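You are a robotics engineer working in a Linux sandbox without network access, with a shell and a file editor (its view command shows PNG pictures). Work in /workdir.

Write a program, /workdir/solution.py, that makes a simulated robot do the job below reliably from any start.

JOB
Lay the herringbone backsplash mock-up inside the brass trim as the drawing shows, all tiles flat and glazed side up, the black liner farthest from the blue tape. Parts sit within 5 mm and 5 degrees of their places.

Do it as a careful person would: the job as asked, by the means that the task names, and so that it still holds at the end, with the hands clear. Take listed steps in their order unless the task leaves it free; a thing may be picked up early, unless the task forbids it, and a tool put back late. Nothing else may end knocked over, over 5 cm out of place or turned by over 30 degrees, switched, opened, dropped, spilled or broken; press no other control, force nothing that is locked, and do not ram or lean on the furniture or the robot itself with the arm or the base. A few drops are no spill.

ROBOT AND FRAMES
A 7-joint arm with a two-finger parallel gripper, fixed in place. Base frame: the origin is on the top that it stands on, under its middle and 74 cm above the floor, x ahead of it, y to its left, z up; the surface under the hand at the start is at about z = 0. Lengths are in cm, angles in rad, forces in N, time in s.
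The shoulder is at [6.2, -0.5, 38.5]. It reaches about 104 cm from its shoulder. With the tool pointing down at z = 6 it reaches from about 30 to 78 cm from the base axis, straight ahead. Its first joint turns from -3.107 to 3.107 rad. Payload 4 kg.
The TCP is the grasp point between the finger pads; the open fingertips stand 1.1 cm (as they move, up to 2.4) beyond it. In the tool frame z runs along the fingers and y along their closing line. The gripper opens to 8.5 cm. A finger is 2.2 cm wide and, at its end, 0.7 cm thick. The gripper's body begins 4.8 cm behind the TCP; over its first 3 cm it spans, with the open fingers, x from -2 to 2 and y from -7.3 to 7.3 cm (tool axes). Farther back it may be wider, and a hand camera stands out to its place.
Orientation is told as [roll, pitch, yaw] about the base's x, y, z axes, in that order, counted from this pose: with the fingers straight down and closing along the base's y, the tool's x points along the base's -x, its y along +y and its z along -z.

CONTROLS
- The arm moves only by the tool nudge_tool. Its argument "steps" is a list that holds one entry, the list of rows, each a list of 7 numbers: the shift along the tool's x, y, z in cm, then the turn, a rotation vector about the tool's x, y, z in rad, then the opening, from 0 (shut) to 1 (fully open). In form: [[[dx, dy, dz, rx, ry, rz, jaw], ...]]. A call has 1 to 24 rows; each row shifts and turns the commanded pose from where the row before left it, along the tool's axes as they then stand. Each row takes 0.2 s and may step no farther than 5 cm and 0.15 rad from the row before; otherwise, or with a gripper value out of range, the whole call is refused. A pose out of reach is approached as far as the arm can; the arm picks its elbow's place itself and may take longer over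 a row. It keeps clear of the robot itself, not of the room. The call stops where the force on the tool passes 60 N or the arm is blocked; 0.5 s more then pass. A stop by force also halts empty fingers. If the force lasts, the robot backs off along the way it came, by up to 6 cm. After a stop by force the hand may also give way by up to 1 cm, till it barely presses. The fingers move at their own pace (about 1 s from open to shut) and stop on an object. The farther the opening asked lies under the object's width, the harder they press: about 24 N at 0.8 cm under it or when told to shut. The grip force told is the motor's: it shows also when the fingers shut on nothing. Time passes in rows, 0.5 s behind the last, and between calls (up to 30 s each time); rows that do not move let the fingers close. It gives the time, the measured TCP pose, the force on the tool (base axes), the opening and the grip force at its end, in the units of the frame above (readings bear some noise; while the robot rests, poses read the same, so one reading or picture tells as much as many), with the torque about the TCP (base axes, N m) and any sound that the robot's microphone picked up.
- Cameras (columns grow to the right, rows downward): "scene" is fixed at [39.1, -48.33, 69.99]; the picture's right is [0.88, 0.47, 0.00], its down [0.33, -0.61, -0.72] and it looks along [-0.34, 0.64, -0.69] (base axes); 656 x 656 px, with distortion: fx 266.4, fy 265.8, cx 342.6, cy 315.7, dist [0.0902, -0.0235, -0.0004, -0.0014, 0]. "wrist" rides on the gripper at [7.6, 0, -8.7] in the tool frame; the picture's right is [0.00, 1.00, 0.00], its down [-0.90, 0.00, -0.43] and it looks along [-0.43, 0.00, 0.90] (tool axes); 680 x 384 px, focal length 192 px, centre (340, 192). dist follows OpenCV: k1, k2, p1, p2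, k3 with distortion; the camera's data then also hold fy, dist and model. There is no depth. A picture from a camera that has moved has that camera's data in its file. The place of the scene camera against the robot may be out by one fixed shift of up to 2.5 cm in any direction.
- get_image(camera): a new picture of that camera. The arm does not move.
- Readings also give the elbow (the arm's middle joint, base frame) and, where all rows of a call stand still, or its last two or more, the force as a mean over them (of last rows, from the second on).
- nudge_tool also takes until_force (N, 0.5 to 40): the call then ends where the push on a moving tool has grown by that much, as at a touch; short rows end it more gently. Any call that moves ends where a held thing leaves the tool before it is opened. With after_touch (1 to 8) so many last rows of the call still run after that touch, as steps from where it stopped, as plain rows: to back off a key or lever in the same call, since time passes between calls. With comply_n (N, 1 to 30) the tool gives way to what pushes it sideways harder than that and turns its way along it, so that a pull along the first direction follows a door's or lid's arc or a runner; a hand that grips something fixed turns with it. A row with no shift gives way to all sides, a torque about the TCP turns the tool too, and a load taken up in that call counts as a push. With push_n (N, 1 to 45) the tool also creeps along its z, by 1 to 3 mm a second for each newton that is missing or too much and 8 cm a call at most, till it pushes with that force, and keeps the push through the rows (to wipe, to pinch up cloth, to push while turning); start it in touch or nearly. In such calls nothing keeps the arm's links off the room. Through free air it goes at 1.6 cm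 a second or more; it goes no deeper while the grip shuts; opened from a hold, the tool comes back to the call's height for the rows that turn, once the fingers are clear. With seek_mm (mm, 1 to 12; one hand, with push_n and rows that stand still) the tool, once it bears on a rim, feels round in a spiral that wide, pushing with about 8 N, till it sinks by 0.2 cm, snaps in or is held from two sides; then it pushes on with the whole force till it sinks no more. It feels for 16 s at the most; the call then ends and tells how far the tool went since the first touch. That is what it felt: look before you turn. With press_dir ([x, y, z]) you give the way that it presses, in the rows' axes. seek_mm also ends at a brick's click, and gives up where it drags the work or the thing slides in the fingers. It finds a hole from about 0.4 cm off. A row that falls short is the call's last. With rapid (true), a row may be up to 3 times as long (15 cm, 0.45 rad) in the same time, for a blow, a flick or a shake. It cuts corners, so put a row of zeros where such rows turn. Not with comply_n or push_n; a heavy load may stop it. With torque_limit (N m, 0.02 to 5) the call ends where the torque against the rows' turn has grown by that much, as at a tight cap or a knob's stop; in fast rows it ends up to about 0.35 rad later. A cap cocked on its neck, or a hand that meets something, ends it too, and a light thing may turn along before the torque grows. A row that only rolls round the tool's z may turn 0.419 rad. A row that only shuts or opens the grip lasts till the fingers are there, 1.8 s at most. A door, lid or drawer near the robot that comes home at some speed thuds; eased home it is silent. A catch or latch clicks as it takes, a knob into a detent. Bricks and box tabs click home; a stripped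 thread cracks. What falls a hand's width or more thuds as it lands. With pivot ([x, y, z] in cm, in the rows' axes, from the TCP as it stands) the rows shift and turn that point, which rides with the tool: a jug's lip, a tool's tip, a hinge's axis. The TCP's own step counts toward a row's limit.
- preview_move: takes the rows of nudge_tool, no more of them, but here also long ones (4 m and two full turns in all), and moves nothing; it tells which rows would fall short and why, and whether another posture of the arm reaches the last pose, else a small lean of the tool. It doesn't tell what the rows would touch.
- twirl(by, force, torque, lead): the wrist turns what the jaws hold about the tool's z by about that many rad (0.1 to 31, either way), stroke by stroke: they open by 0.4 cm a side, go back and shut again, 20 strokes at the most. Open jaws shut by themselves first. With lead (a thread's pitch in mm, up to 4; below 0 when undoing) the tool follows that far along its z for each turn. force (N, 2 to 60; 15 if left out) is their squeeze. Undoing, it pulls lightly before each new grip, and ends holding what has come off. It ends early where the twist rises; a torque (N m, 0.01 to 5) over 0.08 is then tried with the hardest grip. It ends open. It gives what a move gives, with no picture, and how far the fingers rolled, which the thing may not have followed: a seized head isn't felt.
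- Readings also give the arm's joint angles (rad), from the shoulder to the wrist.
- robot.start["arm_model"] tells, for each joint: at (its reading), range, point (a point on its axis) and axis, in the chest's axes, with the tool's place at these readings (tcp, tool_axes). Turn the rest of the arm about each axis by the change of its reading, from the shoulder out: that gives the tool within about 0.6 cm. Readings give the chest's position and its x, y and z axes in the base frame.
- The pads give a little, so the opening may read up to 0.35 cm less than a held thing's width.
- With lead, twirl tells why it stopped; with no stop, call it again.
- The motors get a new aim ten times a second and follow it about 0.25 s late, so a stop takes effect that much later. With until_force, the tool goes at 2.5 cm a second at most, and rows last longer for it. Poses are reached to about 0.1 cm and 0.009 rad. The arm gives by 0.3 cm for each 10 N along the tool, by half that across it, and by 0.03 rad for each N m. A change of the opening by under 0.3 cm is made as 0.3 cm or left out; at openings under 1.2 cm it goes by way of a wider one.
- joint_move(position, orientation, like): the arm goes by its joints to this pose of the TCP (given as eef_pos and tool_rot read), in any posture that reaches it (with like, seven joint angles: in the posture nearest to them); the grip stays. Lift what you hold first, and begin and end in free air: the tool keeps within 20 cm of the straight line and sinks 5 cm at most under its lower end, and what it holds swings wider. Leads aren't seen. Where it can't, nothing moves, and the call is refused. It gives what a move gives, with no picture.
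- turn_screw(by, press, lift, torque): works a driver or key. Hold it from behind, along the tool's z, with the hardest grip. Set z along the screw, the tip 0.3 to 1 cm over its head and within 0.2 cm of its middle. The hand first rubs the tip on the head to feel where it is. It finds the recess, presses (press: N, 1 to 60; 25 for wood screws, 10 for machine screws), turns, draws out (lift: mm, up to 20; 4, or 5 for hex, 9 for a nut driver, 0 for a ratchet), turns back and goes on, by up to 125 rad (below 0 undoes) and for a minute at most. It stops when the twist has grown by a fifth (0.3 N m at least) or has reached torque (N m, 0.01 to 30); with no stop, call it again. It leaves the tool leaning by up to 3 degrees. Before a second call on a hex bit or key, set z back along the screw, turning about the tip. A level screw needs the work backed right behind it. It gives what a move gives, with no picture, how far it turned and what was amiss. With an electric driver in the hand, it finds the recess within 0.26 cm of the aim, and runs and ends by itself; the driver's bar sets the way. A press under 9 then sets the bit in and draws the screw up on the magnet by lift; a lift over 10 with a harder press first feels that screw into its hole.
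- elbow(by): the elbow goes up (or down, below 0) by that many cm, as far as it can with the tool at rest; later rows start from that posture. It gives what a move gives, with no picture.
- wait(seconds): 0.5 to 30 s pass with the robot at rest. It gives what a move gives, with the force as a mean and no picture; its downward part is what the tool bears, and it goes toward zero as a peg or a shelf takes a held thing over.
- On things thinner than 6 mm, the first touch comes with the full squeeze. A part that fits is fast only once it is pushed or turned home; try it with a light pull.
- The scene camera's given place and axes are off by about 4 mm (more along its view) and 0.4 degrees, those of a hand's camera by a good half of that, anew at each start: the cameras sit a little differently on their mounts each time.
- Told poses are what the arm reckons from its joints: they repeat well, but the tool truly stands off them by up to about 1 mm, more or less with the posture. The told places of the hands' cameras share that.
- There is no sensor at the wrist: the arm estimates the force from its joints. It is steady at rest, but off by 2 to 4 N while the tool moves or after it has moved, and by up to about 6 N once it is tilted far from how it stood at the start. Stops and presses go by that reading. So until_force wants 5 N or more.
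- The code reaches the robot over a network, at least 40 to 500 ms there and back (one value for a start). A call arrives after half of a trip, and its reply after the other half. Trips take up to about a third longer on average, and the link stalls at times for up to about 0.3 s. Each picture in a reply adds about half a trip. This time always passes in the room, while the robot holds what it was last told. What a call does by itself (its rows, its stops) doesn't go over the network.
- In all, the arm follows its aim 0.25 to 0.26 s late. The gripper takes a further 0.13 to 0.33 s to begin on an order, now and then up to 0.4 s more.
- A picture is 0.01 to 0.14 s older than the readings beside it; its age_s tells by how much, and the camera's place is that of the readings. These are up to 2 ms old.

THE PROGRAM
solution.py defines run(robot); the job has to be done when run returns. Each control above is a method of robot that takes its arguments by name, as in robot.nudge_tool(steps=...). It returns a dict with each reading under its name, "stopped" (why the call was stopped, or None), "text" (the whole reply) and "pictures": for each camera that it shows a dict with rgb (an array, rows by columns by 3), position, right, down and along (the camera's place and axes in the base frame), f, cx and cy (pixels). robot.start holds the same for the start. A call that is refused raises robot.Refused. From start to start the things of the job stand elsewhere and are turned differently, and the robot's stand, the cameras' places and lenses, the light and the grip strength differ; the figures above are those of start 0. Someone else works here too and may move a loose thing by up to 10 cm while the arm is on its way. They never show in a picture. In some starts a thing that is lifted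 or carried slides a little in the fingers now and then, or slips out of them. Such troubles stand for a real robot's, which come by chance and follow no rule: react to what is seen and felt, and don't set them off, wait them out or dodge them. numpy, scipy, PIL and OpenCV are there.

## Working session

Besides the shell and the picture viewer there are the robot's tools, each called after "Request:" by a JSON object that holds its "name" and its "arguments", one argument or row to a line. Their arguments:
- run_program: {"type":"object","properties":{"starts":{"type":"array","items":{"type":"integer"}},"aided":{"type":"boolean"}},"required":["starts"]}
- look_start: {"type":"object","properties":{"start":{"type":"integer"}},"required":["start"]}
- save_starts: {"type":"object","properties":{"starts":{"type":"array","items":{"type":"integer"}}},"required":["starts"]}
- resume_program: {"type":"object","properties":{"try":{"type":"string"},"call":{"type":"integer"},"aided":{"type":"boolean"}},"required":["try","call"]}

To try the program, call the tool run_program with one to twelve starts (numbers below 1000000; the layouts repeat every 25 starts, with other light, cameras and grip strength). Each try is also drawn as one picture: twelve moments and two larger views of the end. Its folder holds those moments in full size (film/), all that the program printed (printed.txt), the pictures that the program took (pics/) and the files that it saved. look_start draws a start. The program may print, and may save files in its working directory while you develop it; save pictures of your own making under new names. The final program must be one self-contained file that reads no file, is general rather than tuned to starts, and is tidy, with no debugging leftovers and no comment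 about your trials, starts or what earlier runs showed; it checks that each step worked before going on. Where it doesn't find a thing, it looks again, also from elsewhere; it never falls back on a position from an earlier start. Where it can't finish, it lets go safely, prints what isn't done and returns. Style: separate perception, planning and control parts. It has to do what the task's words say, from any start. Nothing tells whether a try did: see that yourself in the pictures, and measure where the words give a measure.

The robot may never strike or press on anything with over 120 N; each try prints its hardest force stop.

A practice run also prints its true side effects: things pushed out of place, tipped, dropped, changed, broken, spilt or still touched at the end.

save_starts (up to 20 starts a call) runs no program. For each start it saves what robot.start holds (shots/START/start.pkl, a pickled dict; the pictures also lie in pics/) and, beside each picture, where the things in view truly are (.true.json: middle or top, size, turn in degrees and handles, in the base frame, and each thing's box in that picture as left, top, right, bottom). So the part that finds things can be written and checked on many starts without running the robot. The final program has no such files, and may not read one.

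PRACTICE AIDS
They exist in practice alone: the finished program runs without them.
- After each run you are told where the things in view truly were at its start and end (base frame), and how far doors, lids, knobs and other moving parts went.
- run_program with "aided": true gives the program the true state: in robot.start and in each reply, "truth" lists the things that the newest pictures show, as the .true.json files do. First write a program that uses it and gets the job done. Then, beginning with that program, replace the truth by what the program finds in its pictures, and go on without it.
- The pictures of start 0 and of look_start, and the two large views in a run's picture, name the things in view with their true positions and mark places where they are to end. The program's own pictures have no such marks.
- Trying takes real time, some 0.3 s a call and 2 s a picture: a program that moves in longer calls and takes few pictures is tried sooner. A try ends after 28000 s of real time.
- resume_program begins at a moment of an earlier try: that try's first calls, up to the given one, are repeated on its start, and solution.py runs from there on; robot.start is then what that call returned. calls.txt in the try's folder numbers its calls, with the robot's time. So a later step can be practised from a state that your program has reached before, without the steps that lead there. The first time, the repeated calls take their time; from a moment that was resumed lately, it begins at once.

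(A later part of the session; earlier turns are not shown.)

```bash
cd /workdir && cat src/e_plan.py
```

```text
# ----------------------------------------------------------------------------- planning

PITCH = 5.16          # tiles are laid a little closer than drawn, which leaves room for the last ones
MARGIN = 0.1          # between the trim and the first row or column
BITE = 0.8            # height of the fingertips over the bottom of a part that is to be laid
FINGER_GAP = 0.07     # between the fingertips and what lies under them as a part is let go
LIFT_OFF = 2.2        # how far the hand rises straight up before it goes sideways


@dataclass(eq=False)
class Slot:
    """A place in the board's frame: drawn is where the drawing has its middle, place the part as it is
    to be laid, and part the one that lies there."""
    place: Part
    drawn: np.ndarray
    part: Part = None
    settled: bool = False

    def __str__(self):
        x, y = self.drawn
        return f"the {self.place.colour} {self.place.kind} part at {x:+.0f}, {y:+.0f} cm from the board's middle"

    def takes(self, part):
        return (part.kind, part.colour) == (self.place.kind, self.place.colour)


def plan_slots(pattern, side):
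    """The slots in laying order: from one corner by the tape, so that each part comes to lie against
    its neighbours from the far side and from side (1: the right, -1: the left). The liner is last."""
    def inward(cell):
        return (cell[0] if side > 0 else COLUMNS - 1 - cell[0]), cell[1]

    waiting = [(colour, [inward(cell) for cell in cells]) for colour, cells in pattern]
    slots, filled = [], set()
    while waiting:
        ready = [(colour, cells) for colour, cells in waiting
                 if all(below in filled or below in cells or min(below) < 0
                        for i, j in cells for below in ((i - 1, j), (i, j - 1)))]
        colour, cells = min(ready, key=lambda tile: min(cell[::-1] for cell in tile[1]))
        waiting.remove((colour, cells))
        filled.update(cells)
        laid, drawn = (((np.mean(cells, 0) + 0.5) * pitch + margin - FIELD_HALF) * (side, 1)
                       for pitch, margin in ((PITCH, MARGIN), (CELL, 0.05)))
        kind = "long" if len(cells) == 2 else "square"
        upright = cells[0][1] != cells[-1][1]
        slots.append(Slot(Part(kind, colour, pose((*laid, SIZES[kind][2]), upright * np.pi / 2)), drawn))
    _, width, height = SIZES["liner"]
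    laid, drawn = (MARGIN + ROWS * pitch + width / 2 - FIELD_HALF[1] for pitch in (PITCH, CELL))
    return slots + [Slot(Part("liner", "black", pose((0, laid, height))), np.array([0, drawn]))]


def tool_pose(position, heading, lean=0.0):
    """Fingers down and the camera towards heading; a positive lean points the fingers towards it too."""
    return pose(position, heading, -lean) @ np.diag([1.0, -1, -1, 1])


def backed_off(tool, distance):
    return tool @ pose((0, 0, -distance))


def twist_of(tool):
    """About the angle of the last joint: zero with the camera on the outer side."""
    return wrap(yaw_of(tool) - polar(backed_off(tool, HAND)[:3, 3])[1])


def in_reach(tool):
    wrist = backed_off(tool, HAND)[:3, 3]
    return 24.75 < np.linalg.norm(wrist - SHOULDER) < 71.8 and polar(wrist)[0] > 12 and abs(twist_of(tool)) < 2.45


def upright_posture(tool):
    """Joint angles near those that reach this pose with the elbow straight up."""
    wrist = backed_off(tool, HAND)[:3, 3]
    (radius, azimuth), span = polar(wrist), np.linalg.norm(wrist - SHOULDER)
    elbow = np.arccos(np.clip((span ** 2 - UPPER_ARM ** 2 - FOREARM ** 2) / (2 * UPPER_ARM * FOREARM), -1, 1))
    shoulder = np.arctan2(radius, wrist[2] - SHOULDER[2]) - np.arctan2(
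        FOREARM * np.sin(elbow), UPPER_ARM + FOREARM * np.cos(elbow))
    pointing = np.arctan2(tool[:2, 2] @ (np.cos(azimuth), np.sin(azimuth)), -tool[2, 2])
    return [azimuth, shoulder, 0.0, elbow, 0.0, np.pi - shoulder - elbow - pointing, twist_of(tool)]


def hand_points(opening):
    """Points on the gripper, its cameras and the wrist in the tool frame."""
    boxes = [((-2, -6.5, -8), (2, 6.5, -5)), ((-6, -2.5, -12), (3, 2.5, -7)), ((3, -4.5, -11.5), (9.7, 4.5, -8.3)),
             ((-4.5, -4.7, -18), (8, 4.7, -14)), ((-4, -4, -30), (4, 4, -22))]
    return np.vstack(gripper_pieces(opening) + [box_points(low, high, 4) for low, high in boxes])


def finger_prints(tool, narrow, wide):
    """Points on the last 1.5 cm of both fingers as they move between two openings."""
    tip = fingertip(narrow)
    points = box_points((-1.1, narrow / 2 + 0.05, tip - 1.5), (1.1, wide / 2 + 0.8, tip), 0.4)
    return apply(tool, np.vstack([points, points * (1, -1, 1)]))


class World:
    """What is known about the table: the board, the easel and the parts."""

    def __init__(self, board, sheet, pattern):
        self.board, self.easel = board, easel_frame(sheet)
        self.side = 1 if local(board, SHOULDER)[0] < 0 else -1
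        self.slots = plan_slots(pattern, self.side)
        self.parts = []
        self.on_top = apply(board, box_points((*-BOARD_HALF, 0), (*BOARD_HALF, 0), 40))   # points known to be over the table

    @property
    def loose(self):
        return [part for part in self.parts if all(part is not slot.part for slot in self.slots)]

    def without(self, part):
        other = copy.copy(self)
        other.parts = [known for known in self.parts if known is not part]
        return other

    def off_board(self, points):
        return box_distance(local(self.board, points)[..., :2], -BOARD_HALF, BOARD_HALF)

    def clearance(self, points):
        """How far the points stay from the robot's stand and from the easel."""
        beside = local(self.easel, points)
        before = beside[..., 2] * np.cos(SHEET_TILT) - (beside[..., 1] - EASEL[0][1]) * np.sin(SHEET_TILT)
        easel = np.maximum(box_distance(beside, *EASEL), before).min()
        return min(easel - 0.5, *(box_distance(points, low, high).min() for low, high in STAND))

    def floor(self, points, margin=0.1):
        """The height of the highest thing under each point."""
        off_field = box_distance(local(self.board, points)[..., :2], -FIELD_HALF, FIELD_HALF)
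        on_trim = np.abs(off_field - TRIM_WIDTH / 2) < TRIM_WIDTH / 2 + margin
        heights = (self.off_board(points) < margin) * self.board[2, 3] + on_trim * TRIM_HEIGHT
        for part in self.parts:
            heights = np.maximum(heights, (part.distance(points) < margin) * part.top)
        return heights

    def headroom(self, points, margin=0.1):
        """How far the points could sink before one of them touches something."""
        return np.min(points[:, 2] - self.floor(points, margin))

    def riding_side(self, part):
        """The outward direction of the side on which a part rests on the trim or on another part, or None."""
        others = self.without(part)
        base = others.floor(part.points(1), -0.3).min()
        options = [(0.0, None)]
        for edge in box_edges(part.box[1][:2], np.zeros(3), part.box[0][2], None, None):
            side = apply(part.pose, edge.points)
            ledge, rise = others.floor(side).max() - base, side[:, 2].mean() - base
            if ledge > 0.3 and rise > 0.6 * ledge:
                options.append((rise, part.pose[:3, :3] @ edge.outward))
        return max(options, key=lambda option: option[0])[1]

    def misfit(self, slot, part):
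        """The shift in the board's frame that would bring a part to a slot, and how far it is turned."""
        seen = between(self.board, part.turned_like(self.board @ slot.place.pose))
        return slot.place.pose[:2, 3] - seen[:2, 3], abs(wrap(yaw_of(seen) - yaw_of(slot.place.pose)))

    def lies_right(self, slot):
        shift, turn = self.misfit(slot, slot.part)
        off_drawing = np.linalg.norm(slot.place.pose[:2, 3] - shift - slot.drawn)
        return off_drawing < 0.4 and turn < 0.06 and self.riding_side(slot.part) is None

    def lies_near(self, slot, part):
        """Whether a part could be pushed to a slot from where it lies."""
        (x, y), turn = self.misfit(slot, part)
        return abs(x) < 1.2 and -14 < y < 1.2 and turn < 0.15 and part.pose[2, 3] < self.board[2, 3] + SIZES[part.kind][2] + 0.8

    def admits(self, tool, opening):
        return in_reach(tool) and self.clearance(apply(tool, hand_points(opening))) > 0.6


@dataclass
class Grip:
    tool: np.ndarray
    opening: float
    final: bool       # whether the part can be laid from this grip, or has to be set down first


def plan_grip(world, part):
    """The best way to take a part, or None: upright by the top of its sides if possible."""
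    _, width, height = SIZES[part.kind]
    world, options = world.without(part), []
    on_table = part.top < height + 0.1
    shifts = {"long": (0, 1.5, -1.5, 3, -3), "square": (0, 0.8, -0.8), "liner": (2.5, 3.5, 0, -2.5, 5, -5)}[part.kind]
    for turn, (rank, shift), step in itertools.product(part.turns, enumerate(shifts), range(-10, 11)):
        lean = 0.075 * step
        bites = (0.25,) if lean else (BITE, height - 0.6) if on_table else (0.4, BITE)
        for bite, gap in itertools.product(bites, (0.7, 0.35)):
            final = on_table and bite == BITE and rank < (2 if part.kind == "liner" else 3)
            touch = part.pose @ turn @ tool_pose((shift, 0, bite - height + 1.1 * abs(np.sin(lean))), 0, lean)
            tool = backed_off(touch, fingertip(width))
            cost = (5 * (not final) + 6 * abs(lean) + 0.5 * abs(shift - shifts[0]) + 2 * (gap < 0.5)
                    + 0.2 * abs(twist_of(tool)) + 0.5 * bite)
            options.append((cost, Grip(tool, width + 2 * gap, final)))
    for _, grip in sorted(options, key=lambda option: option[0]):
        way = [backed_off(grip.tool, back) for back in (0, 3.5, 7)] + [raised(grip.tool, LIFT_OFF)]
        if (all(world.admits(tool, grip.opening) for tool in way)
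                and world.headroom(finger_prints(grip.tool, width, grip.opening)) > 0.08):
            return grip
    return None


def plan_hold(world, part, held, target):
    """The pose like target (or turned to look the same) in which the arm can best hold the part, or None.
    held is the part's pose in the tool frame."""
    width, options = SIZES[part.kind][1], []
    for turn in part.turns:
        tool = target @ turn @ np.linalg.inv(held)
        if all(world.admits(raised(tool, up), width + 1) for up in (0, 3, 6)):
            floor = world.without(part).floor(finger_prints(tool, width, width + 0.8)).max()
            options.append((floor + 0.2 * abs(twist_of(tool)), target @ turn))
    return min(options, key=lambda option: option[0])[1] if options else None


def plan_put_down(world, slot, part, held):
    """Where to let the part go, in the board's frame: in its slot or, where the arm does not reach that,
    farther from the tape and a little aside, from where it can be pushed home. None if there is no such place."""
    room = FIELD_HALF[0] - (world.side * slot.place.points()[:, 0]).max()
    for lane in (0, *np.arange(2.0, 16, 0.5)):
        aside = np.clip(room - 0.15, 0, 0.4 if lane > 4 else 0.1) * (lane > 0)
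        target = plan_hold(world, part, held, world.board @ pose((aside * world.side, lane, 0)) @ slot.place.pose)
        if target is not None:
            return between(world.board, target)
    return None


def plan_descent(world, part, held, place):
    """The part's way into its place, in the board's frame: over it, down beside it, across to its
    neighbours and down to where it is let go. The liner ducks one end under the trim's top first."""
    others, width = world.without(part), SIZES[part.kind][1]
    prints = finger_prints(world.board @ place @ np.linalg.inv(held), width, width + 0.8)
    drop = max(0.1, FINGER_GAP - others.headroom(prints))
    inward = world.side
    if part.kind == "liner":
        inward, place = -np.sign(place[0, 0]), place @ pose((0.07, 0, 0))
    aside = pose((0.45 * inward, 0.45, 0)) @ place
    glide = max(drop, 0.28 - others.headroom(part.at(world.board @ aside).points(0.4), 0.05))
    across = [raised(place, glide)]
    if part.kind == "liner":
        dipped = raised(place, 0.72) @ pose(pitch=0.03)
        across = [pose((0.45 * inward, 0, 0)) @ step for step in (raised(place, glide), dipped)] + [dipped]
    return raised(aside, 2.0), raised(aside, glide), across, raised(place, drop)


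def plan_rest(world, part, held, tool):
    """A free spot on the table from which the part can be taken upright, or None."""
    table = cv2.convexHull(world.on_top[:, :2].astype(np.float32))
    start, options = tool @ held, []
    for radius, azimuth, twist in itertools.product(range(30, 66, 3), np.arange(-2.2, 2.2, 0.08), (0, 0.8, -0.8, 1.5)):
        spot = pose(around(radius, azimuth, SIZES[part.kind][2]), azimuth + twist)
        if cv2.pointPolygonTest(table, tuple(spot[:2, 3]), True) > -3:
            options.append((np.linalg.norm(spot[:2, 3] - start[:2, 3]) + 4 * abs(twist), spot))
    low, high = np.array(part.box)
    room = box_points(low - (1, 2.5, 0), high + (1, 2.5, 0), 1)
    for _, spot in sorted(options, key=lambda option: option[0]):
        if world.without(part).floor(apply(spot, room), 0.6).max() == 0 and world.clearance(apply(spot, room)) > 3:
            target = plan_hold(world, part, held, spot)
            if target is not None:
                return target
    return None


@dataclass
class Shove:
    path: list        # the tool's poses, from behind the part on
    opening: float
    way: np.ndarray   # how the part is to move


def plan_shove(world, part, direction, distance, drift=np.zeros(3)):
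    """A push that moves a part by distance along a level direction, and at the end also by drift across it;
    or None. It is made with the edges of the open fingers, else with the back of the closed ones."""
    world, corners = world.without(part), part.points()
    half = np.array(part.box[1][:2])
    axis = np.argmax(np.abs(direction @ part.pose[:3, :2]))
    face = part.pose[:3, 3] - direction * half[axis]
    run_up = 0.5 + np.max((face - corners) @ direction)
    bottom, top = np.sort(corners[np.argsort(corners @ direction)[:4], 2])[1:3]

    def pusher(travel, lowest):
        overhang = 0.1 if quarter % 2 else max(-np.tan(lean) * (1 - quarter), 0)
        ahead = (0.7 if quarter % 2 else 1.1 * np.cos(lean)) + overhang * (top - lowest)
        tip = np.r_[(face + direction * (travel - ahead))[:2], lowest + 1.1 * abs(np.sin(lean))]
        heading = np.arctan2(direction[1], direction[0]) + quarter * np.pi / 2
        return backed_off(tool_pose(tip, heading, lean), fingertip(opening))

    inward = direction[:2] @ (face - SHOULDER)[:2] < 0
    for quarters in ((2, 0) if inward else (0, 2)), (1, 3):
        for lean, quarter in itertools.product(sorted(np.linspace(-0.6, 0.6, 25), key=abs), quarters):
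            opening = 0.0 if quarter % 2 else float(np.clip(2 * half[1 - axis] - 2.2, 0, 6))
            if not in_reach(pusher(distance, bottom)):
                continue
            prints = [finger_prints(pusher(travel, 0), opening, opening) for travel in np.linspace(-run_up, distance, 12)]
            lowest = max(-world.headroom(np.vstack(prints)), bottom) + 0.2
            path = [pusher(travel, lowest) for travel in (-run_up, max(distance - 2, 0), distance)]
            path[-1] = pose(drift) @ path[-1]
            way = [*path, raised(path[0], 4), backed_off(path[-1], 6)]
            if lowest + 2.2 * abs(np.sin(lean)) * (lean * (1 - quarter) > 0 or quarter % 2) < top - 0.2 and all(
                    world.admits(tool, opening) for tool in way):
                return Shove(path, opening, direction * distance + drift)
    return None


def plan_correction(world, slot):
    """The shove that a part needs most to lie flat in its slot, or None if it needs none or none can be made."""
    (shift, turn), riding = world.misfit(slot, slot.part), world.riding_side(slot.part)
    axes = world.board[:3, :2]
    if riding is not None:
        axis = np.argmax(np.abs(riding @ axes))
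        sign = -np.sign(riding @ axes[:, axis])
        return plan_shove(world, slot.part, sign * axes[:, axis], max(sign * shift[axis], 0) + 0.12)
    for axis in np.argsort(-np.abs(shift)):
        if abs(shift[axis]) > 0.2 or turn > 0.035:
            limit = 0.3 * min(abs(shift[axis]), 2)
            drift = np.clip(shift[1 - axis], -limit, limit) * axes[:, 1 - axis]
            shove = plan_shove(world, slot.part, np.copysign(1, shift[axis]) * axes[:, axis], abs(shift[axis]), drift)
            if shove:
                return shove
    return None


def plan_freeing(world, part):
    """A shove after which a part that cannot be gripped now can be, or None."""
    others = world.without(part)
    for distance, quarter in itertools.product((1, 2, 4, 7, 10), range(4)):
        heading = yaw_of(part.pose) + quarter * np.pi / 2
        direction = np.array([np.cos(heading), np.sin(heading), 0])
        way = [part.at(pose(direction * travel) @ part.pose) for travel in np.arange(1, distance + 1)]
        if all(others.headroom(step.points(1), -0.15) > -0.3 for step in way) and plan_grip(others, way[-1]):
            shove = plan_shove(world, part, direction, distance)
            if shove:
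                return shove
    return None


def plan_views(world, part, tool):
    """Two poses near tool that show the whole part ahead of the fingers from well apart."""
    corners, options = part.points(), []
    for eighth, ahead, beside in itertools.product(range(8), (1, 4, 7, 10), (0, 3.5, -3.5, 7, -7, 12, -12, 16, -16)):
        view = tool_pose((*part.pose[:2, 3], 11.5), yaw_of(part.pose) + eighth * np.pi / 4) @ pose((-ahead, beside, 0))
        x, y, _ = local(view, corners).T
        if x.min() > -4.5 and x.max() < 12.7 and np.abs(y).max() < 21 and in_reach(view):
            options.append((0.3 * abs(beside) + 3 * abs(twist_of(view) - twist_of(tool)), view))
    views = [view for _, view in sorted(options, key=lambda option: option[0]) if world.admits(view, FULL_OPENING)]
    eyes = [(view @ CAMERA)[:3, 3] for view in views]
    apart = [min(np.linalg.norm(eye - eyes[0]), 12) for eye in eyes]
    return [views[0], views[int(np.argmax(apart))]] if views else []


def stance(tool):
    """A pose as radius, azimuth, height, turn against the azimuth, and lean."""
    radius, azimuth = polar(tool[:3, 3])
    wrist_azimuth = polar(backed_off(tool, HAND)[:3, 3])[1]
    turn = twist_of(tool) + wrap(wrist_azimuth - azimuth)
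    return np.array([radius, azimuth, tool[2, 3], turn, np.arcsin(tool[2, 0])])


def tool_at(values):
    """The pose for a stance."""
    return tool_pose(around(*values[:3]), values[1] + values[3], values[4])


def arc(here, there):
    """Poses about 3 cm apart after one stance up to another."""
    count = int(np.linalg.norm((there - here) * (1, (here[0] + there[0]) / 2, 1, 25, 30)) / 3) + 1
    return [tool_at(values) for values in np.linspace(here, there, count + 1)[1:]]


def plan_route(world, start, goal, height, opening, load):
    """Legs from start to goal, each a list of poses: up to height, in short arcs round the stand, and
    down. load holds the points of a held part in the tool frame."""
    points = np.vstack([hand_points(opening), load])
    needed = min(1.5, *(world.clearance(apply(tool, points)) - 0.2 for tool in (start, goal)))

    def margin(tools):
        return min(0, *(world.clearance(apply(tool, points)) - needed - 0.5 * (not in_reach(tool)) for tool in tools))

    def lift(end, level):
        """The stances just over an end and at the level, drawn away from the stand if that is needed."""
        rise = max(level - end[2], 0)
        clear = end + (0, 0, min(rise, LIFT_OFF), 0, 0)
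        tops = [end + (out, 0, rise, 0, 0) for out in (0, 2, 5, 9, -2)]
        return clear, max(tops, key=lambda top: margin(arc(clear, top)))

    options = []
    for rise in (0, 4, 10, 26):
        (clear_a, top_a), (clear_b, top_b) = (lift(stance(tool), height + rise) for tool in (start, goal))
        for radius in (None, 33, 40, 28, 50):
            corners = [top_a] + [np.r_[radius, top[1], height + rise, top[3], 0] for top in (top_a, top_b) if radius] + [top_b]
            legs = [[tool_at(clear_a), tool_at(top_a)]]
            for here, there in zip(corners, corners[1:]):
                stops = np.linspace(here, there, int(np.max(np.abs(there - here) / (16, 1, 16, 5, 0.4))) + 2)
                legs += [arc(a, b) for a, b in zip(stops, stops[1:])]
            legs.append([tool_at(clear_b), goal])
            options.append((margin(sum(legs, [])), legs))
            if options[-1][0] == 0:
                return legs
    return max(options, key=lambda option: option[0])[1]
```

```bash
cd /workdir && cat src/c_fit.py src/d_things.py src/z_debug.py; cat dev/sum.sh dev/mk.py
```

```text
@dataclass
class Edge:
    """Sample points on a straight edge of a body, in the body's frame. response(inside, outside)
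    tells how much a pair of colours looks like this edge."""
    points: np.ndarray
    along: np.ndarray
    outward: np.ndarray
    response: object


def brass_edge(inside, outside):
    return (inside - outside) @ (0.5, 0.5, -1.0)


def any_edge(inside, outside):
    return np.linalg.norm((inside - outside) @ np.array([[0.2, 0.2, 0.2], [1.0, -1.0, 0], [0.7, 0, -0.7]]).T, axis=-1)


def white_edge(inside, outside):
    return 60 * (tones(inside) - tones(outside)) @ (-0.7, 0, 0.7)


def green_edge(inside, outside):
    return (inside - outside) @ (-1.5, 1.5, 0)


def joint_edge(inside, outside):
    return (inside - outside) @ (0.2, 0.2, 0.2)


def box_edges(half, eye, top, bottom, response, spacing=0.5):
    """The four sides of a box as seen from eye: the top edge of each side that faces away,
    and the edge at the height bottom of each that faces the eye (left out if bottom is None)."""
    edges = []
    for axis, sign in itertools.product((0, 1), (1, -1)):
        outward, along = sign * np.eye(3)[axis], np.eye(3)[1 - axis]
        z = top if eye @ outward < half[axis] else bottom
        if z is not None:
            length = half[1 - axis] - 0.35
            steps = np.linspace(-length, length, max(4, int(2 * length / spacing)))
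            edges.append(Edge(outward * half[axis] + steps[:, None] * along + (0, 0, z), along, outward, response))
    return edges


def trace_edge(view, camera, body, edge, reach):
    """Finds the edge in the picture within reach pixels of where the pose body puts it.

    Returns the model points found, their pixels, the normals there, and how many were in view.
    """
    pixels = view.project(apply(body, edge.points), camera)
    tangent = view.project(apply(body, edge.points + 0.05 * edge.along), camera) - pixels
    tangent /= np.linalg.norm(tangent, axis=1, keepdims=True) + 1e-9
    normal = tangent[:, ::-1] * (1, -1)
    outward = view.project(apply(body, edge.points + 0.05 * edge.outward), camera) - pixels
    normal *= np.sign(np.sum(normal * outward, 1, keepdims=True))
    offsets = np.arange(-reach - 1, reach + 1.01, 0.25)
    lines = pixels[:, None, None] + np.arange(-1.5, 2)[:, None, None] * tangent[:, None, None]
    profile = view.sample(lines + offsets[:, None] * normal[:, None, None]).mean(1)
    strength, offsets = edge.response(profile[:, :-6], profile[:, 6:]), offsets[4:-4]
    before, peak, after = strength[:, :-2], strength[:, 1:-1], strength[:, 2:]
    merit = peak * (peak >= before) * (peak > after) * np.exp(-0.5 * (offsets / reach) ** 2)
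    pick = np.arange(len(pixels)), merit.argmax(1)
    bend = np.minimum(before[pick] - 2 * peak[pick] + after[pick], -1e-6)
    shift = offsets[pick[1]] + 0.25 * np.clip(0.5 * (before[pick] - after[pick]) / bend, -1, 1)
    found = pixels + shift[:, None] * normal
    visible = view.sees(pixels)
    good = visible & view.sees(found) & (merit[pick] > 5)
    return edge.points[good], found[good], normal[good], visible.sum()


def fit_edges(views, model, edges_of, spread, reaches):
    """Fits parameters to edges. model(parameters) gives the body's pose and the cameras' poses,
    spread how far each parameter is expected to stray from zero.

    Returns the parameters and, for each edge, how many of its points agree and how many are in view.
    """
    spread = np.asarray(spread, float)
    state, unit = np.zeros(len(spread)), np.eye(len(spread))

    def misses(trial):
        body, cameras = model(trial * spread)
        return [np.sum(normal * (found - views[index].project(apply(body, points), cameras[index])), 1)
                for index, points, found, normal, _ in traces]

    for reach in reaches:
        body, cameras = model(state * spread)
        traces = [(index, *trace_edge(view, camera, body, edge, reach))
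                  for index, (view, camera) in enumerate(zip(views, cameras))
                  for edge in edges_of(local(body, camera[:3, 3]))]
        miss = np.concatenate(misses(state))
        slope = np.array([(np.concatenate(misses(state + 1e-3 * step)) - miss) / 1e-3 for step in unit]).T
        change = np.zeros(len(spread))
        for scale in np.geomspace(reach, 0.4, 6):
            weighted = slope.T / (1 + ((miss + slope @ change) / scale) ** 2)
            change = -np.linalg.solve(weighted @ slope + unit, weighted @ miss + state)
        state += change
    support = [((np.abs(miss) < 1.4).sum(), trace[-1]) for miss, trace in zip(misses(state), traces)]
    return state * spread, np.array(support)


def fit_body(views, body, edges_of, spread, reaches):
    """The pose near body that fits the edges best, and the edges' support."""
    cameras = [view.camera for view in views]
    values, support = fit_edges(views, lambda values: (body @ motion(values), cameras), edges_of, spread, reaches)
    return body @ motion(values), support


def share(support):
    return support[:, 0].sum() / max(support[:, 1].sum(), 10)


def trim_edges(eye):
    return box_edges(FIELD_HALF + TRIM_WIDTH, eye, TRIM_HEIGHT, 0.0, brass_edge, 0.8)


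def board_likeness(views, board):
    """How much the spot looks like an empty brass frame with blue tape on its near side."""
    def warmth(points):
        return tones(median_colours(views, apply(board, points)[None]))[0, :, 0]

    ridge = []
    for edge in box_edges(FIELD_HALF + TRIM_WIDTH / 2, np.zeros(3), 0.4, None, brass_edge):
        across = np.array([warmth(edge.points + shift * edge.outward) for shift in np.arange(-1.5, 1.6, 0.3)])
        profile = np.nan_to_num(across).mean(1)
        ridge.append(profile[3:-3].max() - max(profile[:3].min(), profile[-3:].min()))
    strip = box_points((-5, -BOARD_HALF[1] + 0.3, 0), (5, -BOARD_HALF[1] + 1.3, 0), 0.4)
    bluest = [np.sort(np.nan_to_num(-warmth(strip * (1, side, 1)), nan=-1))[-20:].mean() for side in (1, -1)]
    return np.clip(np.array(ridge) / 0.25, 0, 1).mean() * np.clip((bluest[0] - bluest[1]) / 0.3, 0, 1)


def find_board(views):
    """The rough pose of the board, or None."""
    spots = find_rectangles(views, (20, 0), 65, BOARD_TOP, {"board": 2 * BOARD_HALF}, 0.4)[:8]
    options = [(score * board_likeness(views, T @ pose(yaw=turn)), T @ pose(yaw=turn))
               for score, _, T in spots for turn in (0, np.pi)]
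    likeness, board = max(options, key=lambda option: option[0], default=(0, None))
    return board if likeness > 0.2 else None


def calibrate(views, board):
    """Fits the board's place and the camera's mounting error together to the trim in all views."""
    def model(values):
        mount = motion(values[3:9])
        cameras = [pose(shift) @ view.told @ mount for view, shift in zip(views, values[9:].reshape(-1, 3))]
        return board @ pose((*values[:2], 0), values[2]), cameras

    spread = np.r_[3, 3, 0.2, [0.8] * 3, [0.015] * 3, [0.03] * 3 * len(views)]
    values, support = fit_edges(views, model, trim_edges, spread, (6, 3, 2))
    return model(values)[0], motion(values[3:9]), share(support)


def register(view, board, parts):
    """The board's pose as this view has it, which takes up the arm's own error at this posture."""
    seen, support = fit_body([view.without(parts)], board, trim_edges, (0.2, 0.2, 0, 0, 0, 0.003), (3, 2))
    return seen if share(support) > 0.5 else board


def frame_outlines(view):
    """Corner pixels of the four-sided patches of ochre and green in a view, clockwise."""
    warmth, greenness, _ = np.moveaxis(tones(cv2.GaussianBlur(view.rgb, (0, 0), 0.6)), -1, 0)
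    for level in (0.35, 0.25, 0.45, 0.15, 0.55):
        mask = ((warmth > level) | (greenness > 0.25)).astype(np.uint8)
        for contour in cv2.findContours(mask, cv2.RETR_LIST, cv2.CHAIN_APPROX_SIMPLE)[0]:
            hull = cv2.convexHull(contour)
            if cv2.contourArea(hull) > 4000:
                corners = cv2.approxPolyDP(hull, 0.02 * cv2.arcLength(hull, True), True)[:, 0]
                if len(corners) == 4:
                    yield corners


def find_drawing(view):
    """The pose of the drawing and the tiles that it shows, or None."""
    corners = rectangle(FRAME_HALF)
    heights = FRAME_HEIGHT + corners[:, 1] * np.sin(SHEET_TILT)
    eye = view.camera[:3, 3]
    for outline, first in itertools.product(list(frame_outlines(view)), range(4)):
        rays = np.c_[(np.roll(outline, first, 0) - view.centre) / view.focal, np.ones(4)] @ view.camera[:3, :3].T
        points = eye + rays * ((heights - eye[2]) / np.minimum(rays[:, 2], -0.01))[:, None]
        right = points[1] + points[2] - points[0] - points[3]
        sheet = pose(points.mean(0), np.arctan2(right[1], right[0]), 0, SHEET_TILT)
        if np.abs(apply(sheet, corners) - points).max() < 2.5:
            sheet, support = fit_body([view], sheet, lambda _: box_edges(FRAME_HALF, np.zeros(3), 0, None, brass_edge, 1),
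                                      (2, 2, 2, 0.05, 0.02, 0.05), (6, 3, 2))
            pattern = read_pattern(view, sheet) if share(support) > 0.6 else None
            if pattern:
                return sheet, pattern
    return None


def read_pattern(view, sheet):
    """The drawing's tiles as (colour, cells), or None if they do not add up to the stock."""
    def look(cell, x, y):
        x, y = np.meshgrid((cell[0] - COLUMNS // 2) * DRAWN_CELL + x, DRAWN_BOTTOM + (cell[1] + 0.5) * DRAWN_CELL + y)
        return tones(view.sample(view.project(apply(sheet, np.stack([x, y, 0 * x], -1)))))

    patch, crossing = np.linspace(-1.5, 1.5, 7), np.linspace(-1.4, 1.4, 29) + DRAWN_CELL / 2
    cells = list(itertools.product(range(COLUMNS), range(ROWS)))
    colour = {cell: "green" if np.median(look(cell, patch, patch)[..., 1]) > 0.2 else "white" for cell in cells}
    joints = []
    for cell, axis in itertools.product(cells, (0, 1)):
        other = (cell[0] + 1 - axis, cell[1] + axis)
        if colour.get(other) == colour[cell]:
            lightness = look(cell, *(crossing, patch)[::1 - 2 * axis])[..., 2].mean(axis)
            joints.append((np.median(lightness) - lightness.min(), cell, other))
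    pairs = [joint[1:] for joint in sorted(joints)[:sum(n for (kind, _), n in STOCK.items() if kind == "long")]]
    paired = [cell for pair in pairs for cell in pair]
    pattern = [(colour[tile[0]], tile) for tile in pairs + [(cell,) for cell in cells if cell not in paired]]
    kinds = [("long" if len(tile) == 2 else "square", name) for name, tile in pattern] + [("liner", "black")]
    complete = len(set(paired)) == len(paired) and all(kinds.count(key) == count for key, count in STOCK.items())
    return pattern if complete else None


def easel_frame(sheet):
    return pose((*sheet[:2, 3], 0), yaw_of(sheet))


def easel_points(sheet):
    points = box_points(*EASEL, 5)
    points[:, 1] = np.maximum(points[:, 1], EASEL[0][1] + points[:, 2] / np.tan(SHEET_TILT))
    return apply(easel_frame(sheet), points)


def tile_edges(tile, eye, neighbours):
    """A tile's outline: its top edges, but on the sides that face the eye the lower border of the glaze,
    unless a neighbour hides it."""
    edges = box_edges(np.array(tile.box[1][:2]) - BEVEL, eye, 0.0, -GLAZE[tile.colour], any_edge)
    for edge in edges:
        beside = apply(tile.pose, edge.points * (1, 1, 0) + 0.4 * edge.outward - (0, 0, 0.4))
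        jointed = np.any([box_distance(local(other.pose, beside), *other.box) < 0 for other in neighbours], axis=0)
        if np.sum(jointed) > 3:
            edge.points, edge.response = edge.points[jointed] * (1, 1, 0), joint_edge
        elif edge.points[0, 2] < 0:
            edge.response = green_edge if tile.colour == "green" else white_edge
    return edges


def liner_edges(eye):
    """The liner's outline: its foot where that faces the eye, else the crest of its round top."""
    length, width, height = SIZES["liner"]
    radius = width / 2
    edges = box_edges((length / 2, radius), eye, -BEVEL, -height, any_edge)
    for edge in edges:
        side = edge.outward[1]
        if side and side * eye[1] < radius:
            rise = np.arctan2(radius - side * eye[1], eye[2] + radius)
            edge.points[:, 1:] = side * radius * np.cos(rise), radius * (np.sin(rise) - 1)
    return edges


def fit_part(views, part, spread=(0.6, 0.6, 0, 0, 0, 0.08), reaches=(5, 3, 2), neighbours=()):
    """The part's pose fitted to its edges, and how well its worst side in view is borne out."""
    def edges_of(eye):
        return liner_edges(eye) if part.kind == "liner" else tile_edges(part, eye, neighbours)

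    fitted, support = fit_body(views, part.pose, edges_of, spread, reaches)
    agreeing, in_view = support.reshape(-1, 4, 2).sum(0).T
    shares = agreeing[in_view > 3] / in_view[in_view > 3]
    return fitted, float(0.7 * shares.min() + 0.3 * shares.mean()) if len(shares) > 1 else 0.0


def board_grey(views, board):
    """The tones of the bare board, which serve as the neutral reference."""
    points = apply(board, box_points((-10, -8, 0), (10, 8, 0), 1))[None]
    return np.nanmedian(tones(median_colours(views, points))[0], 0)


def colour_of(views, part, grey):
    """The colour of a part's face, going by its greenest and darkest spots since glare spoils the rest."""
    points = apply(part.pose, box_points(*np.array(part.box) * (0.85, 0.7, 0), 0.5))[None]
    faces = [tones(view.colours(points))[0] - grey for view in views]
    faces = [face[np.isfinite(face[:, 0])] for face in faces]
    faces = [face for face in faces if len(face) > 12]
    if not faces:
        return None
    if part.kind == "liner":
        return "black" if min(np.percentile(face[:, 2], 20) for face in faces) < -0.2 else None
    return "green" if max(np.percentile(face[:, 1], 85) for face in faces) > 0.1 else "white"


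def find_parts(views, centre, half, grey, is_free):
    """The parts that lie on the table round centre, the clearest first. is_free(part) tells
    whether a part could lie there at all."""
    shapes = {"long": SIZES["long"][:2], "square": SIZES["square"][:2], "liner": (26.2, 2.0)}
    parts = []
    for score, kind, T in find_rectangles(views, centre, half, SIZES["long"][2], shapes):
        part = Part(kind, None, raised(T, SIZES[kind][2] - T[2, 3]))
        if score < 0.55 or not is_free(part) or any(other.distance(part.points(1)).min() < -0.6 for other in parts):
            continue
        part.colour = colour_of(views, part, grey)
        if part.colour:
            part.pose, support = fit_part(views, part)
            if support > 0.2:
                parts.append(part)
    return parts


def fit_anyhow(views, part, others):
    """The pose of a part that may lie askew on other things, and how well it is borne out."""
    return fit_part(views, part, (0.4, 0.4, 0.3, 0.03 if part.kind == "liner" else 0.08, 0.06, 0.04), (6, 3, 2), others)


def find_stray(views, part, others, board, grey):
    """The pose of a part that has fallen somewhere near where it was, perhaps onto the board or
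    onto other parts; or None."""
    known = [apply(other.pose, rectangle(other.box[1])) for other in others]
    known += [apply(board, rectangle(half, z)) for half, z in (
        (BOARD_HALF, 0), (FIELD_HALF, TRIM_HEIGHT), (FIELD_HALF + TRIM_WIDTH, TRIM_HEIGHT))]
    blind, (length, width, height) = views[0].blind_to(known), SIZES[part.kind]
    spots = [spot for level in np.arange(5) * 0.62 for spot in find_rectangles(
        [blind], part.pose[:2, 3], 12 + length / 2, level + height, {part.kind: (length, width)}, 0.15, against_anything)[:4]]
    options = [(0.0, None)]
    for score, _, T in sorted(spots, key=lambda spot: -spot[0])[:10]:
        T, support = fit_anyhow(views, part.at(T), others)
        new = all(np.linalg.norm(T[:3, 3] - other.pose[:3, 3]) > 0.8 for other in others)
        solid = all(box_distance(local(other.pose, part.at(T).points(0.6)), *other.box).min() > -0.45 for other in others)
        if new and solid and support > 0.4 and colour_of(views, part.at(T), grey) == part.colour:
            options.append((score + support, T))
    return max(options, key=lambda option: option[0])[1]


# ---- development tracing (not part of the final build)
import time as _time, traceback as _tb, pickle as _pk
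_LOG = []
_N = [0, 0]
def _f(x, d=0):
    if isinstance(x, np.ndarray) and x.shape == (4, 4):
        e = np.degrees(Rotation.from_matrix(x[:3, :3]).as_euler('xyz'))
        return '<%.2f %.2f %.2f|%.1f %.1f %.1f>' % (*x[:3, 3], wrap(e[0], 180), e[1], e[2])
    if isinstance(x, np.ndarray): return str(np.round(x, 2).tolist()) if x.size < 13 else 'arr'
    if isinstance(x, Part): return '%s-%s%s' % (x.colour, x.kind, _f(x.pose))
    if isinstance(x, Slot): return 'slot ' + _f(x.place)
    if isinstance(x, Grip): return 'grip%s o%.1f %s' % (_f(x.tool), x.opening, x.final)
    if isinstance(x, (float, np.floating)): return '%.2f' % x
    if isinstance(x, (list, tuple)): return '(' + ', '.join(_f(y) for y in x[:14]) + ')'
    if isinstance(x, (View, Tiler, World, Arm, Scout)): return ''
    if isinstance(x, Shove): return '%s to %s o%.1f' % (_f(x.way), _f(x.path[-1]), x.opening)
    return str(x)[:80]
def note(*a):
    _LOG.append(' '.join(x if isinstance(x, str) else _f(x) for x in a))
def _trace(owner, name, after=None, args=True):
    fn = owner[name] if isinstance(owner, dict) else getattr(owner, name, None)
    if fn is None: return
    def w(*a, **k):
        if not isinstance(owner, dict): note('>' + name, *(a[1:] if args else ()))
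        try: r = fn(*a, **k)
        except Exception as e:
            note('!' + name, repr(e)); raise
        if after: after(r, *a)
        return r
    if isinstance(owner, dict): owner[name] = w
    else: setattr(owner, name, w)
class _Robot:
    def __init__(s, r): s.r, s.start, s.Refused, s.truth = r, r.start, r.Refused, None
    def __getattr__(s, n):
        def w(**k):
            _N[0] += 1
            L = getattr(s.r, n)(**k)
            if n == 'get_image':
                _N[1] += 1; note('  #%d pic %d' % tuple(_N))
                if 'truth' in L: _TRUTH[_N[1]] = L['truth']
            elif 'eef_pos' in L:
                j = L['joint angles']
                note('  #%d %s t%.0f' % (_N[0], n[:5], L['t']), len(k['steps'][0]) if 'steps' in k else '', str(L['eef_pos']), 'F', np.array(L['force']).round(), 'o', L['opening'], 'j %.1f %.1f %.1f %.1f' % (j[2], j[4], j[5], j[6]), ('STOP ' + L['stopped'][:150]) if L['stopped'] else '', 'SOUND ' + str(L['sound']) if L.get('sound') else '')
            return L
        return w
_TRUTH, _VIEWS, _BOARD = {}, [], []
_run = run
def run(robot):
    G = globals()
    for C in (Tiler, Scout):
        for n in vars(C).copy():
            if n[0] != '_' and callable(getattr(C, n)) and n not in _QUIET: _trace(C, n, _AFTER.get(n), n not in ('take_stock', 'refresh', 'read_drawing', 'look_from_above'))
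    _trace(G, 'fit_part', lambda r, v, p, *a: a and note('   fit', between(p.pose, r[0]), r[1]))
    _trace(G, 'calibrate', lambda r, *a: note('=calibrate', r[0], vector_of(r[1]) * [1, 1, 1, 100, 100, 100], r[2]))
    _trace(G, 'register', lambda r, v, b, *a: note('=register', between(b, r)))
    lk = Scout.look
    def look(s):
        v = lk(s); _BOARD[:] = [(s.world.board, s.world.side, [(x.place.kind, x.place.colour, x.place.pose, x.drawn) for x in s.world.slots])] if s.world else []; _VIEWS.append(dict(n=_N[1], call=_N[0], opening=v.opening, mount=s.mount, held=s.arm.held, load=s.arm.load and s.arm.load.kind, board=s.world and s.world.board.copy(), parts=s.world and [(p.kind, p.colour, p.pose.copy()) for p in s.world.parts], grey=s.grey, screens=s.screens)); return v
    Scout.look = look
    t = _time.process_time()
    try: _run(_Robot(robot))
    except Exception: print(_tb.format_exc()[-600:]); note(_tb.format_exc())
    if _BOARD: _pk.dump(_BOARD[0], open('world.pkl', 'wb'))
    note('cpu', _time.process_time() - t)
    open('log.txt', 'w').write('\n'.join(_LOG) + '\n'); _pk.dump((_VIEWS, _TRUTH), open('views.pkl', 'wb'))
_QUIET = ('next_step', 'on_board', 'fit', 'take_up', 'look', 'on_table', 'run', 'look_from', 'choose')
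_AFTER = dict(take_stock=lambda r, s, *a: [note('=part', p) for p in s.world.parts],
              refresh=lambda r, s, *a: note('=seen', len(r)), approach=lambda r, s, p: note('=approach', p, r),
              pick=lambda r, s, *a: note('=held', s.arm.held), check_load=lambda r, s: note('=held', s.arm.held, 'on board', between(r, s.arm.load.pose)),
              fit=None, measure=lambda r, s, p: note('=measured', between(s.world.board, p.pose)), locate=lambda r, s, p: note('=located', r, p),
              inspect=lambda r, s: note('=inspected', ' '.join('%.2f,%.2f%s' % (*-s.world.misfit(x, x.part)[0], '' if x.settled else '!') for x in s.world.slots if x.part)), feel_board=lambda r, s: note('=board z', s.world.board[2, 3]))
#!/bin/bash
# brief story of a run
grep -E '^>(fetch|shove|set_aside|take_stock)|^!(fetch|pick|lay|settle|shove|set_aside|find_again)|=measured|=located|=inspected|STOP|SOUND|cpu|Error' /workdir/runs/$1/log.txt | sed -E 's/the force on the tool changed.*/force/; s/; the commanded.*//' | cut -c1-${2:-130}
import glob,sys
F=sorted(glob.glob('/workdir/src/[a-y]_*.py'))+([] if 'final' in sys.argv else ['/workdir/src/z_debug.py'])
s=''.join(open(f).read() for f in F);compile(s,'solution.py','exec');open('/workdir/solution.py','w').write(s);print(len(s.splitlines()),'lines')
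```

Request:
{"name": "run_program", "arguments": {
  "starts": [104,100,117]
}}

```text
start 104: the program ran to its end; ended at 907 s after 606 calls; force stops 0; side effects: none; picture: runs/013_start104/film.png
truly, at the start (base frame, cm): long tile middle [37.4, 4.1, 0.6], turned -46.0 degrees; long tile middle [28.5, 18.7, 0.6], turned -167.0 degrees; long tile middle [46.5, -5.1, 0.6], turned -51.0 degrees; long tile middle [61.6, -12.0, 0.6], turned -22.0 degrees; long tile middle [-23.3, -41.8, 0.6], turned 24.0 degrees; long tile middle [-2.7, -34.0, 0.6], turned -63.0 degrees; long tile middle [13.3, -47.2, 0.6], turned 100.0 degrees; long tile middle [2.0, -50.2, 0.6], turned 132.0 degrees; square tile middle [53.0, 5.4, 0.6], turned 40.0 degrees; square tile middle [46.4, 24.4, 0.6], turned 155.0 degrees; square tile middle [-10.0, -45.2, 0.6], turned 165.0 degrees; square tile middle [4.8, -65.3, 0.6], turned -176.0 degrees; pencil liner middle [36.4, -10.5, 1.0], turned -42.0 degrees; tile drawing middle [47.4, -38.4, 13.3], turned -139.0 degrees
truly, at the end (base frame, cm): long tile middle [22.0, -18.2, 1.9], turned -135.0 degrees; long tile middle [22.0, -32.9, 1.9], turned 45.0 degrees; long tile middle [22.0, -10.9, 1.9], turned 45.0 degrees; long tile middle [22.0, -25.5, 1.9], turned -135.0 degrees; long tile middle [14.8, -29.2, 1.9], turned 135.0 degrees; long tile middle [14.7, -21.9, 1.9], turned -45.0 degrees; long tile middle [29.3, -14.6, 1.9], turned 135.0 degrees; long tile middle [29.4, -21.9, 1.9], turned 135.0 degrees; square tile middle [9.3, -23.7, 1.9], turned -135.0 degrees; square tile middle [34.8, -20.1, 1.9], turned 45.0 degrees; square tile middle [16.6, -16.4, 1.9], turned -135.0 degrees; square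 tile middle [27.6, -27.4, 1.9], turned -135.0 degrees; pencil liner middle [29.9, -29.9, 2.3], turned -135.0 degrees; tile drawing middle [47.4, -38.4, 13.3], turned -139.0 degrees

start 100: the program ran to its end; ended at 839 s after 610 calls; force stops 0; side effects: none; picture: runs/013_start100/film.png
truly, at the start (base frame, cm): long tile middle [13.5, 39.8, 0.6], turned 23.0 degrees; long tile middle [26.3, 53.5, 0.6], turned -2.0 degrees; long tile middle [35.5, 46.0, 0.6], turned 3.0 degrees; long tile middle [52.5, 47.5, 0.6], turned -92.0 degrees; long tile middle [17.4, -0.2, 0.6], turned 5.0 degrees; long tile middle [25.7, -11.9, 0.6], turned -24.0 degrees; long tile middle [45.1, 0.2, 0.6], turned -155.0 degrees; long tile middle [44.9, -11.0, 0.6], turned -20.0 degrees; square tile middle [36.0, 65.9, 0.6], turned 114.0 degrees; square tile middle [16.6, 65.3, 0.6], turned 22.0 degrees; square tile middle [11.2, -21.7, 0.6], turned 67.0 degrees; square tile middle [23.6, -28.3, 0.6], turned 157.0 degrees; pencil liner middle [34.1, 39.0, 1.0], turned -7.0 degrees
truly, at the end (base frame, cm): long tile middle [28.5, 22.6, 1.9], turned 90.0 degrees; long tile middle [33.7, 17.4, 1.9], turned 90.0 degrees; long tile middle [23.3, 27.8, 1.9], turned 90.0 degrees; long tile middle [38.8, 12.2, 1.9], turned -90.0 degrees; long tile middle [36.2, 25.3, 1.9], turned 0.0 degrees; long tile middle [31.0, 30.4, 1.9], turned 0.0 degrees; long tile middle [31.0, 9.6, 1.9], turned 180.0 degrees; long tile middle [25.9, 14.8, 1.9], turned 0.0 degrees; square tile middle [38.8, 30.5, 1.9], turned 90.0 degrees; square tile middle [23.3, 9.6, 1.9], turned 0.0 degrees; square tile middle [38.8, 20.0, 1.9], turned 180.0 degrees; square tile middle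 [23.3, 20.0, 1.9], turned -90.0 degrees; pencil liner middle [42.3, 20.1, 2.3], turned 90.0 degrees; tile drawing middle [66.6, 14.1, 13.3], turned -92.0 degrees

start 117: the program ran to its end; ended at 864 s after 561 calls; force stops 0; side effects: none; picture: runs/013_start117/film.png
truly, at the start (base frame, cm): long tile middle [62.3, 7.1, 0.6], turned -155.0 degrees; long tile middle [39.3, 5.1, 0.6], turned -76.0 degrees; long tile middle [40.0, -10.2, 0.6], turned -34.0 degrees; long tile middle [51.2, -5.2, 0.6], turned -123.0 degrees; long tile middle [-30.7, -44.7, 0.6], turned -102.0 degrees; long tile middle [-12.4, -32.9, 0.6], turned 10.0 degrees; long tile middle [3.4, -40.3, 0.6], turned -55.0 degrees; long tile middle [-5.6, -47.5, 0.6], turned -4.0 degrees; square tile middle [51.5, 20.1, 0.6], turned 87.0 degrees; square tile middle [33.6, 16.6, 0.6], turned -137.0 degrees; square tile middle [-23.5, -57.0, 0.6], turned -49.0 degrees; square tile middle [0.4, -63.5, 0.6], turned -47.0 degrees; pencil liner middle [28.4, -9.5, 1.0], turned -53.0 degrees; tile drawing middle [34.4, -44.3, 13.3], turned -137.0 degrees
truly, at the end (base frame, cm): long tile middle [14.8, -33.0, 1.9], turned 45.0 degrees; long tile middle [15.0, -18.3, 1.9], turned -135.0 degrees; long tile middle [15.0, -11.0, 1.9], turned -135.0 degrees; long tile middle [15.0, -25.6, 1.9], turned 45.0 degrees; long tile middle [7.6, -29.3, 1.9], turned -45.0 degrees; long tile middle [7.7, -21.9, 1.9], turned 135.0 degrees; long tile middle [22.4, -14.7, 1.9], turned -45.0 degrees; long tile middle [22.3, -21.9, 1.9], turned 135.0 degrees; square tile middle [27.8, -20.1, 1.9], turned 45.0 degrees; square tile middle [2.2, -23.7, 1.9], turned 45.0 degrees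; square tile middle [20.5, -27.4, 1.9], turned 45.0 degrees; square tile middle [9.6, -16.5, 1.9], turned 45.0 degrees; pencil liner middle [22.8, -30.0, 2.3], turned -135.0 degrees; tile drawing middle [34.4, -44.3, 13.3], turned -137.0 degrees
```

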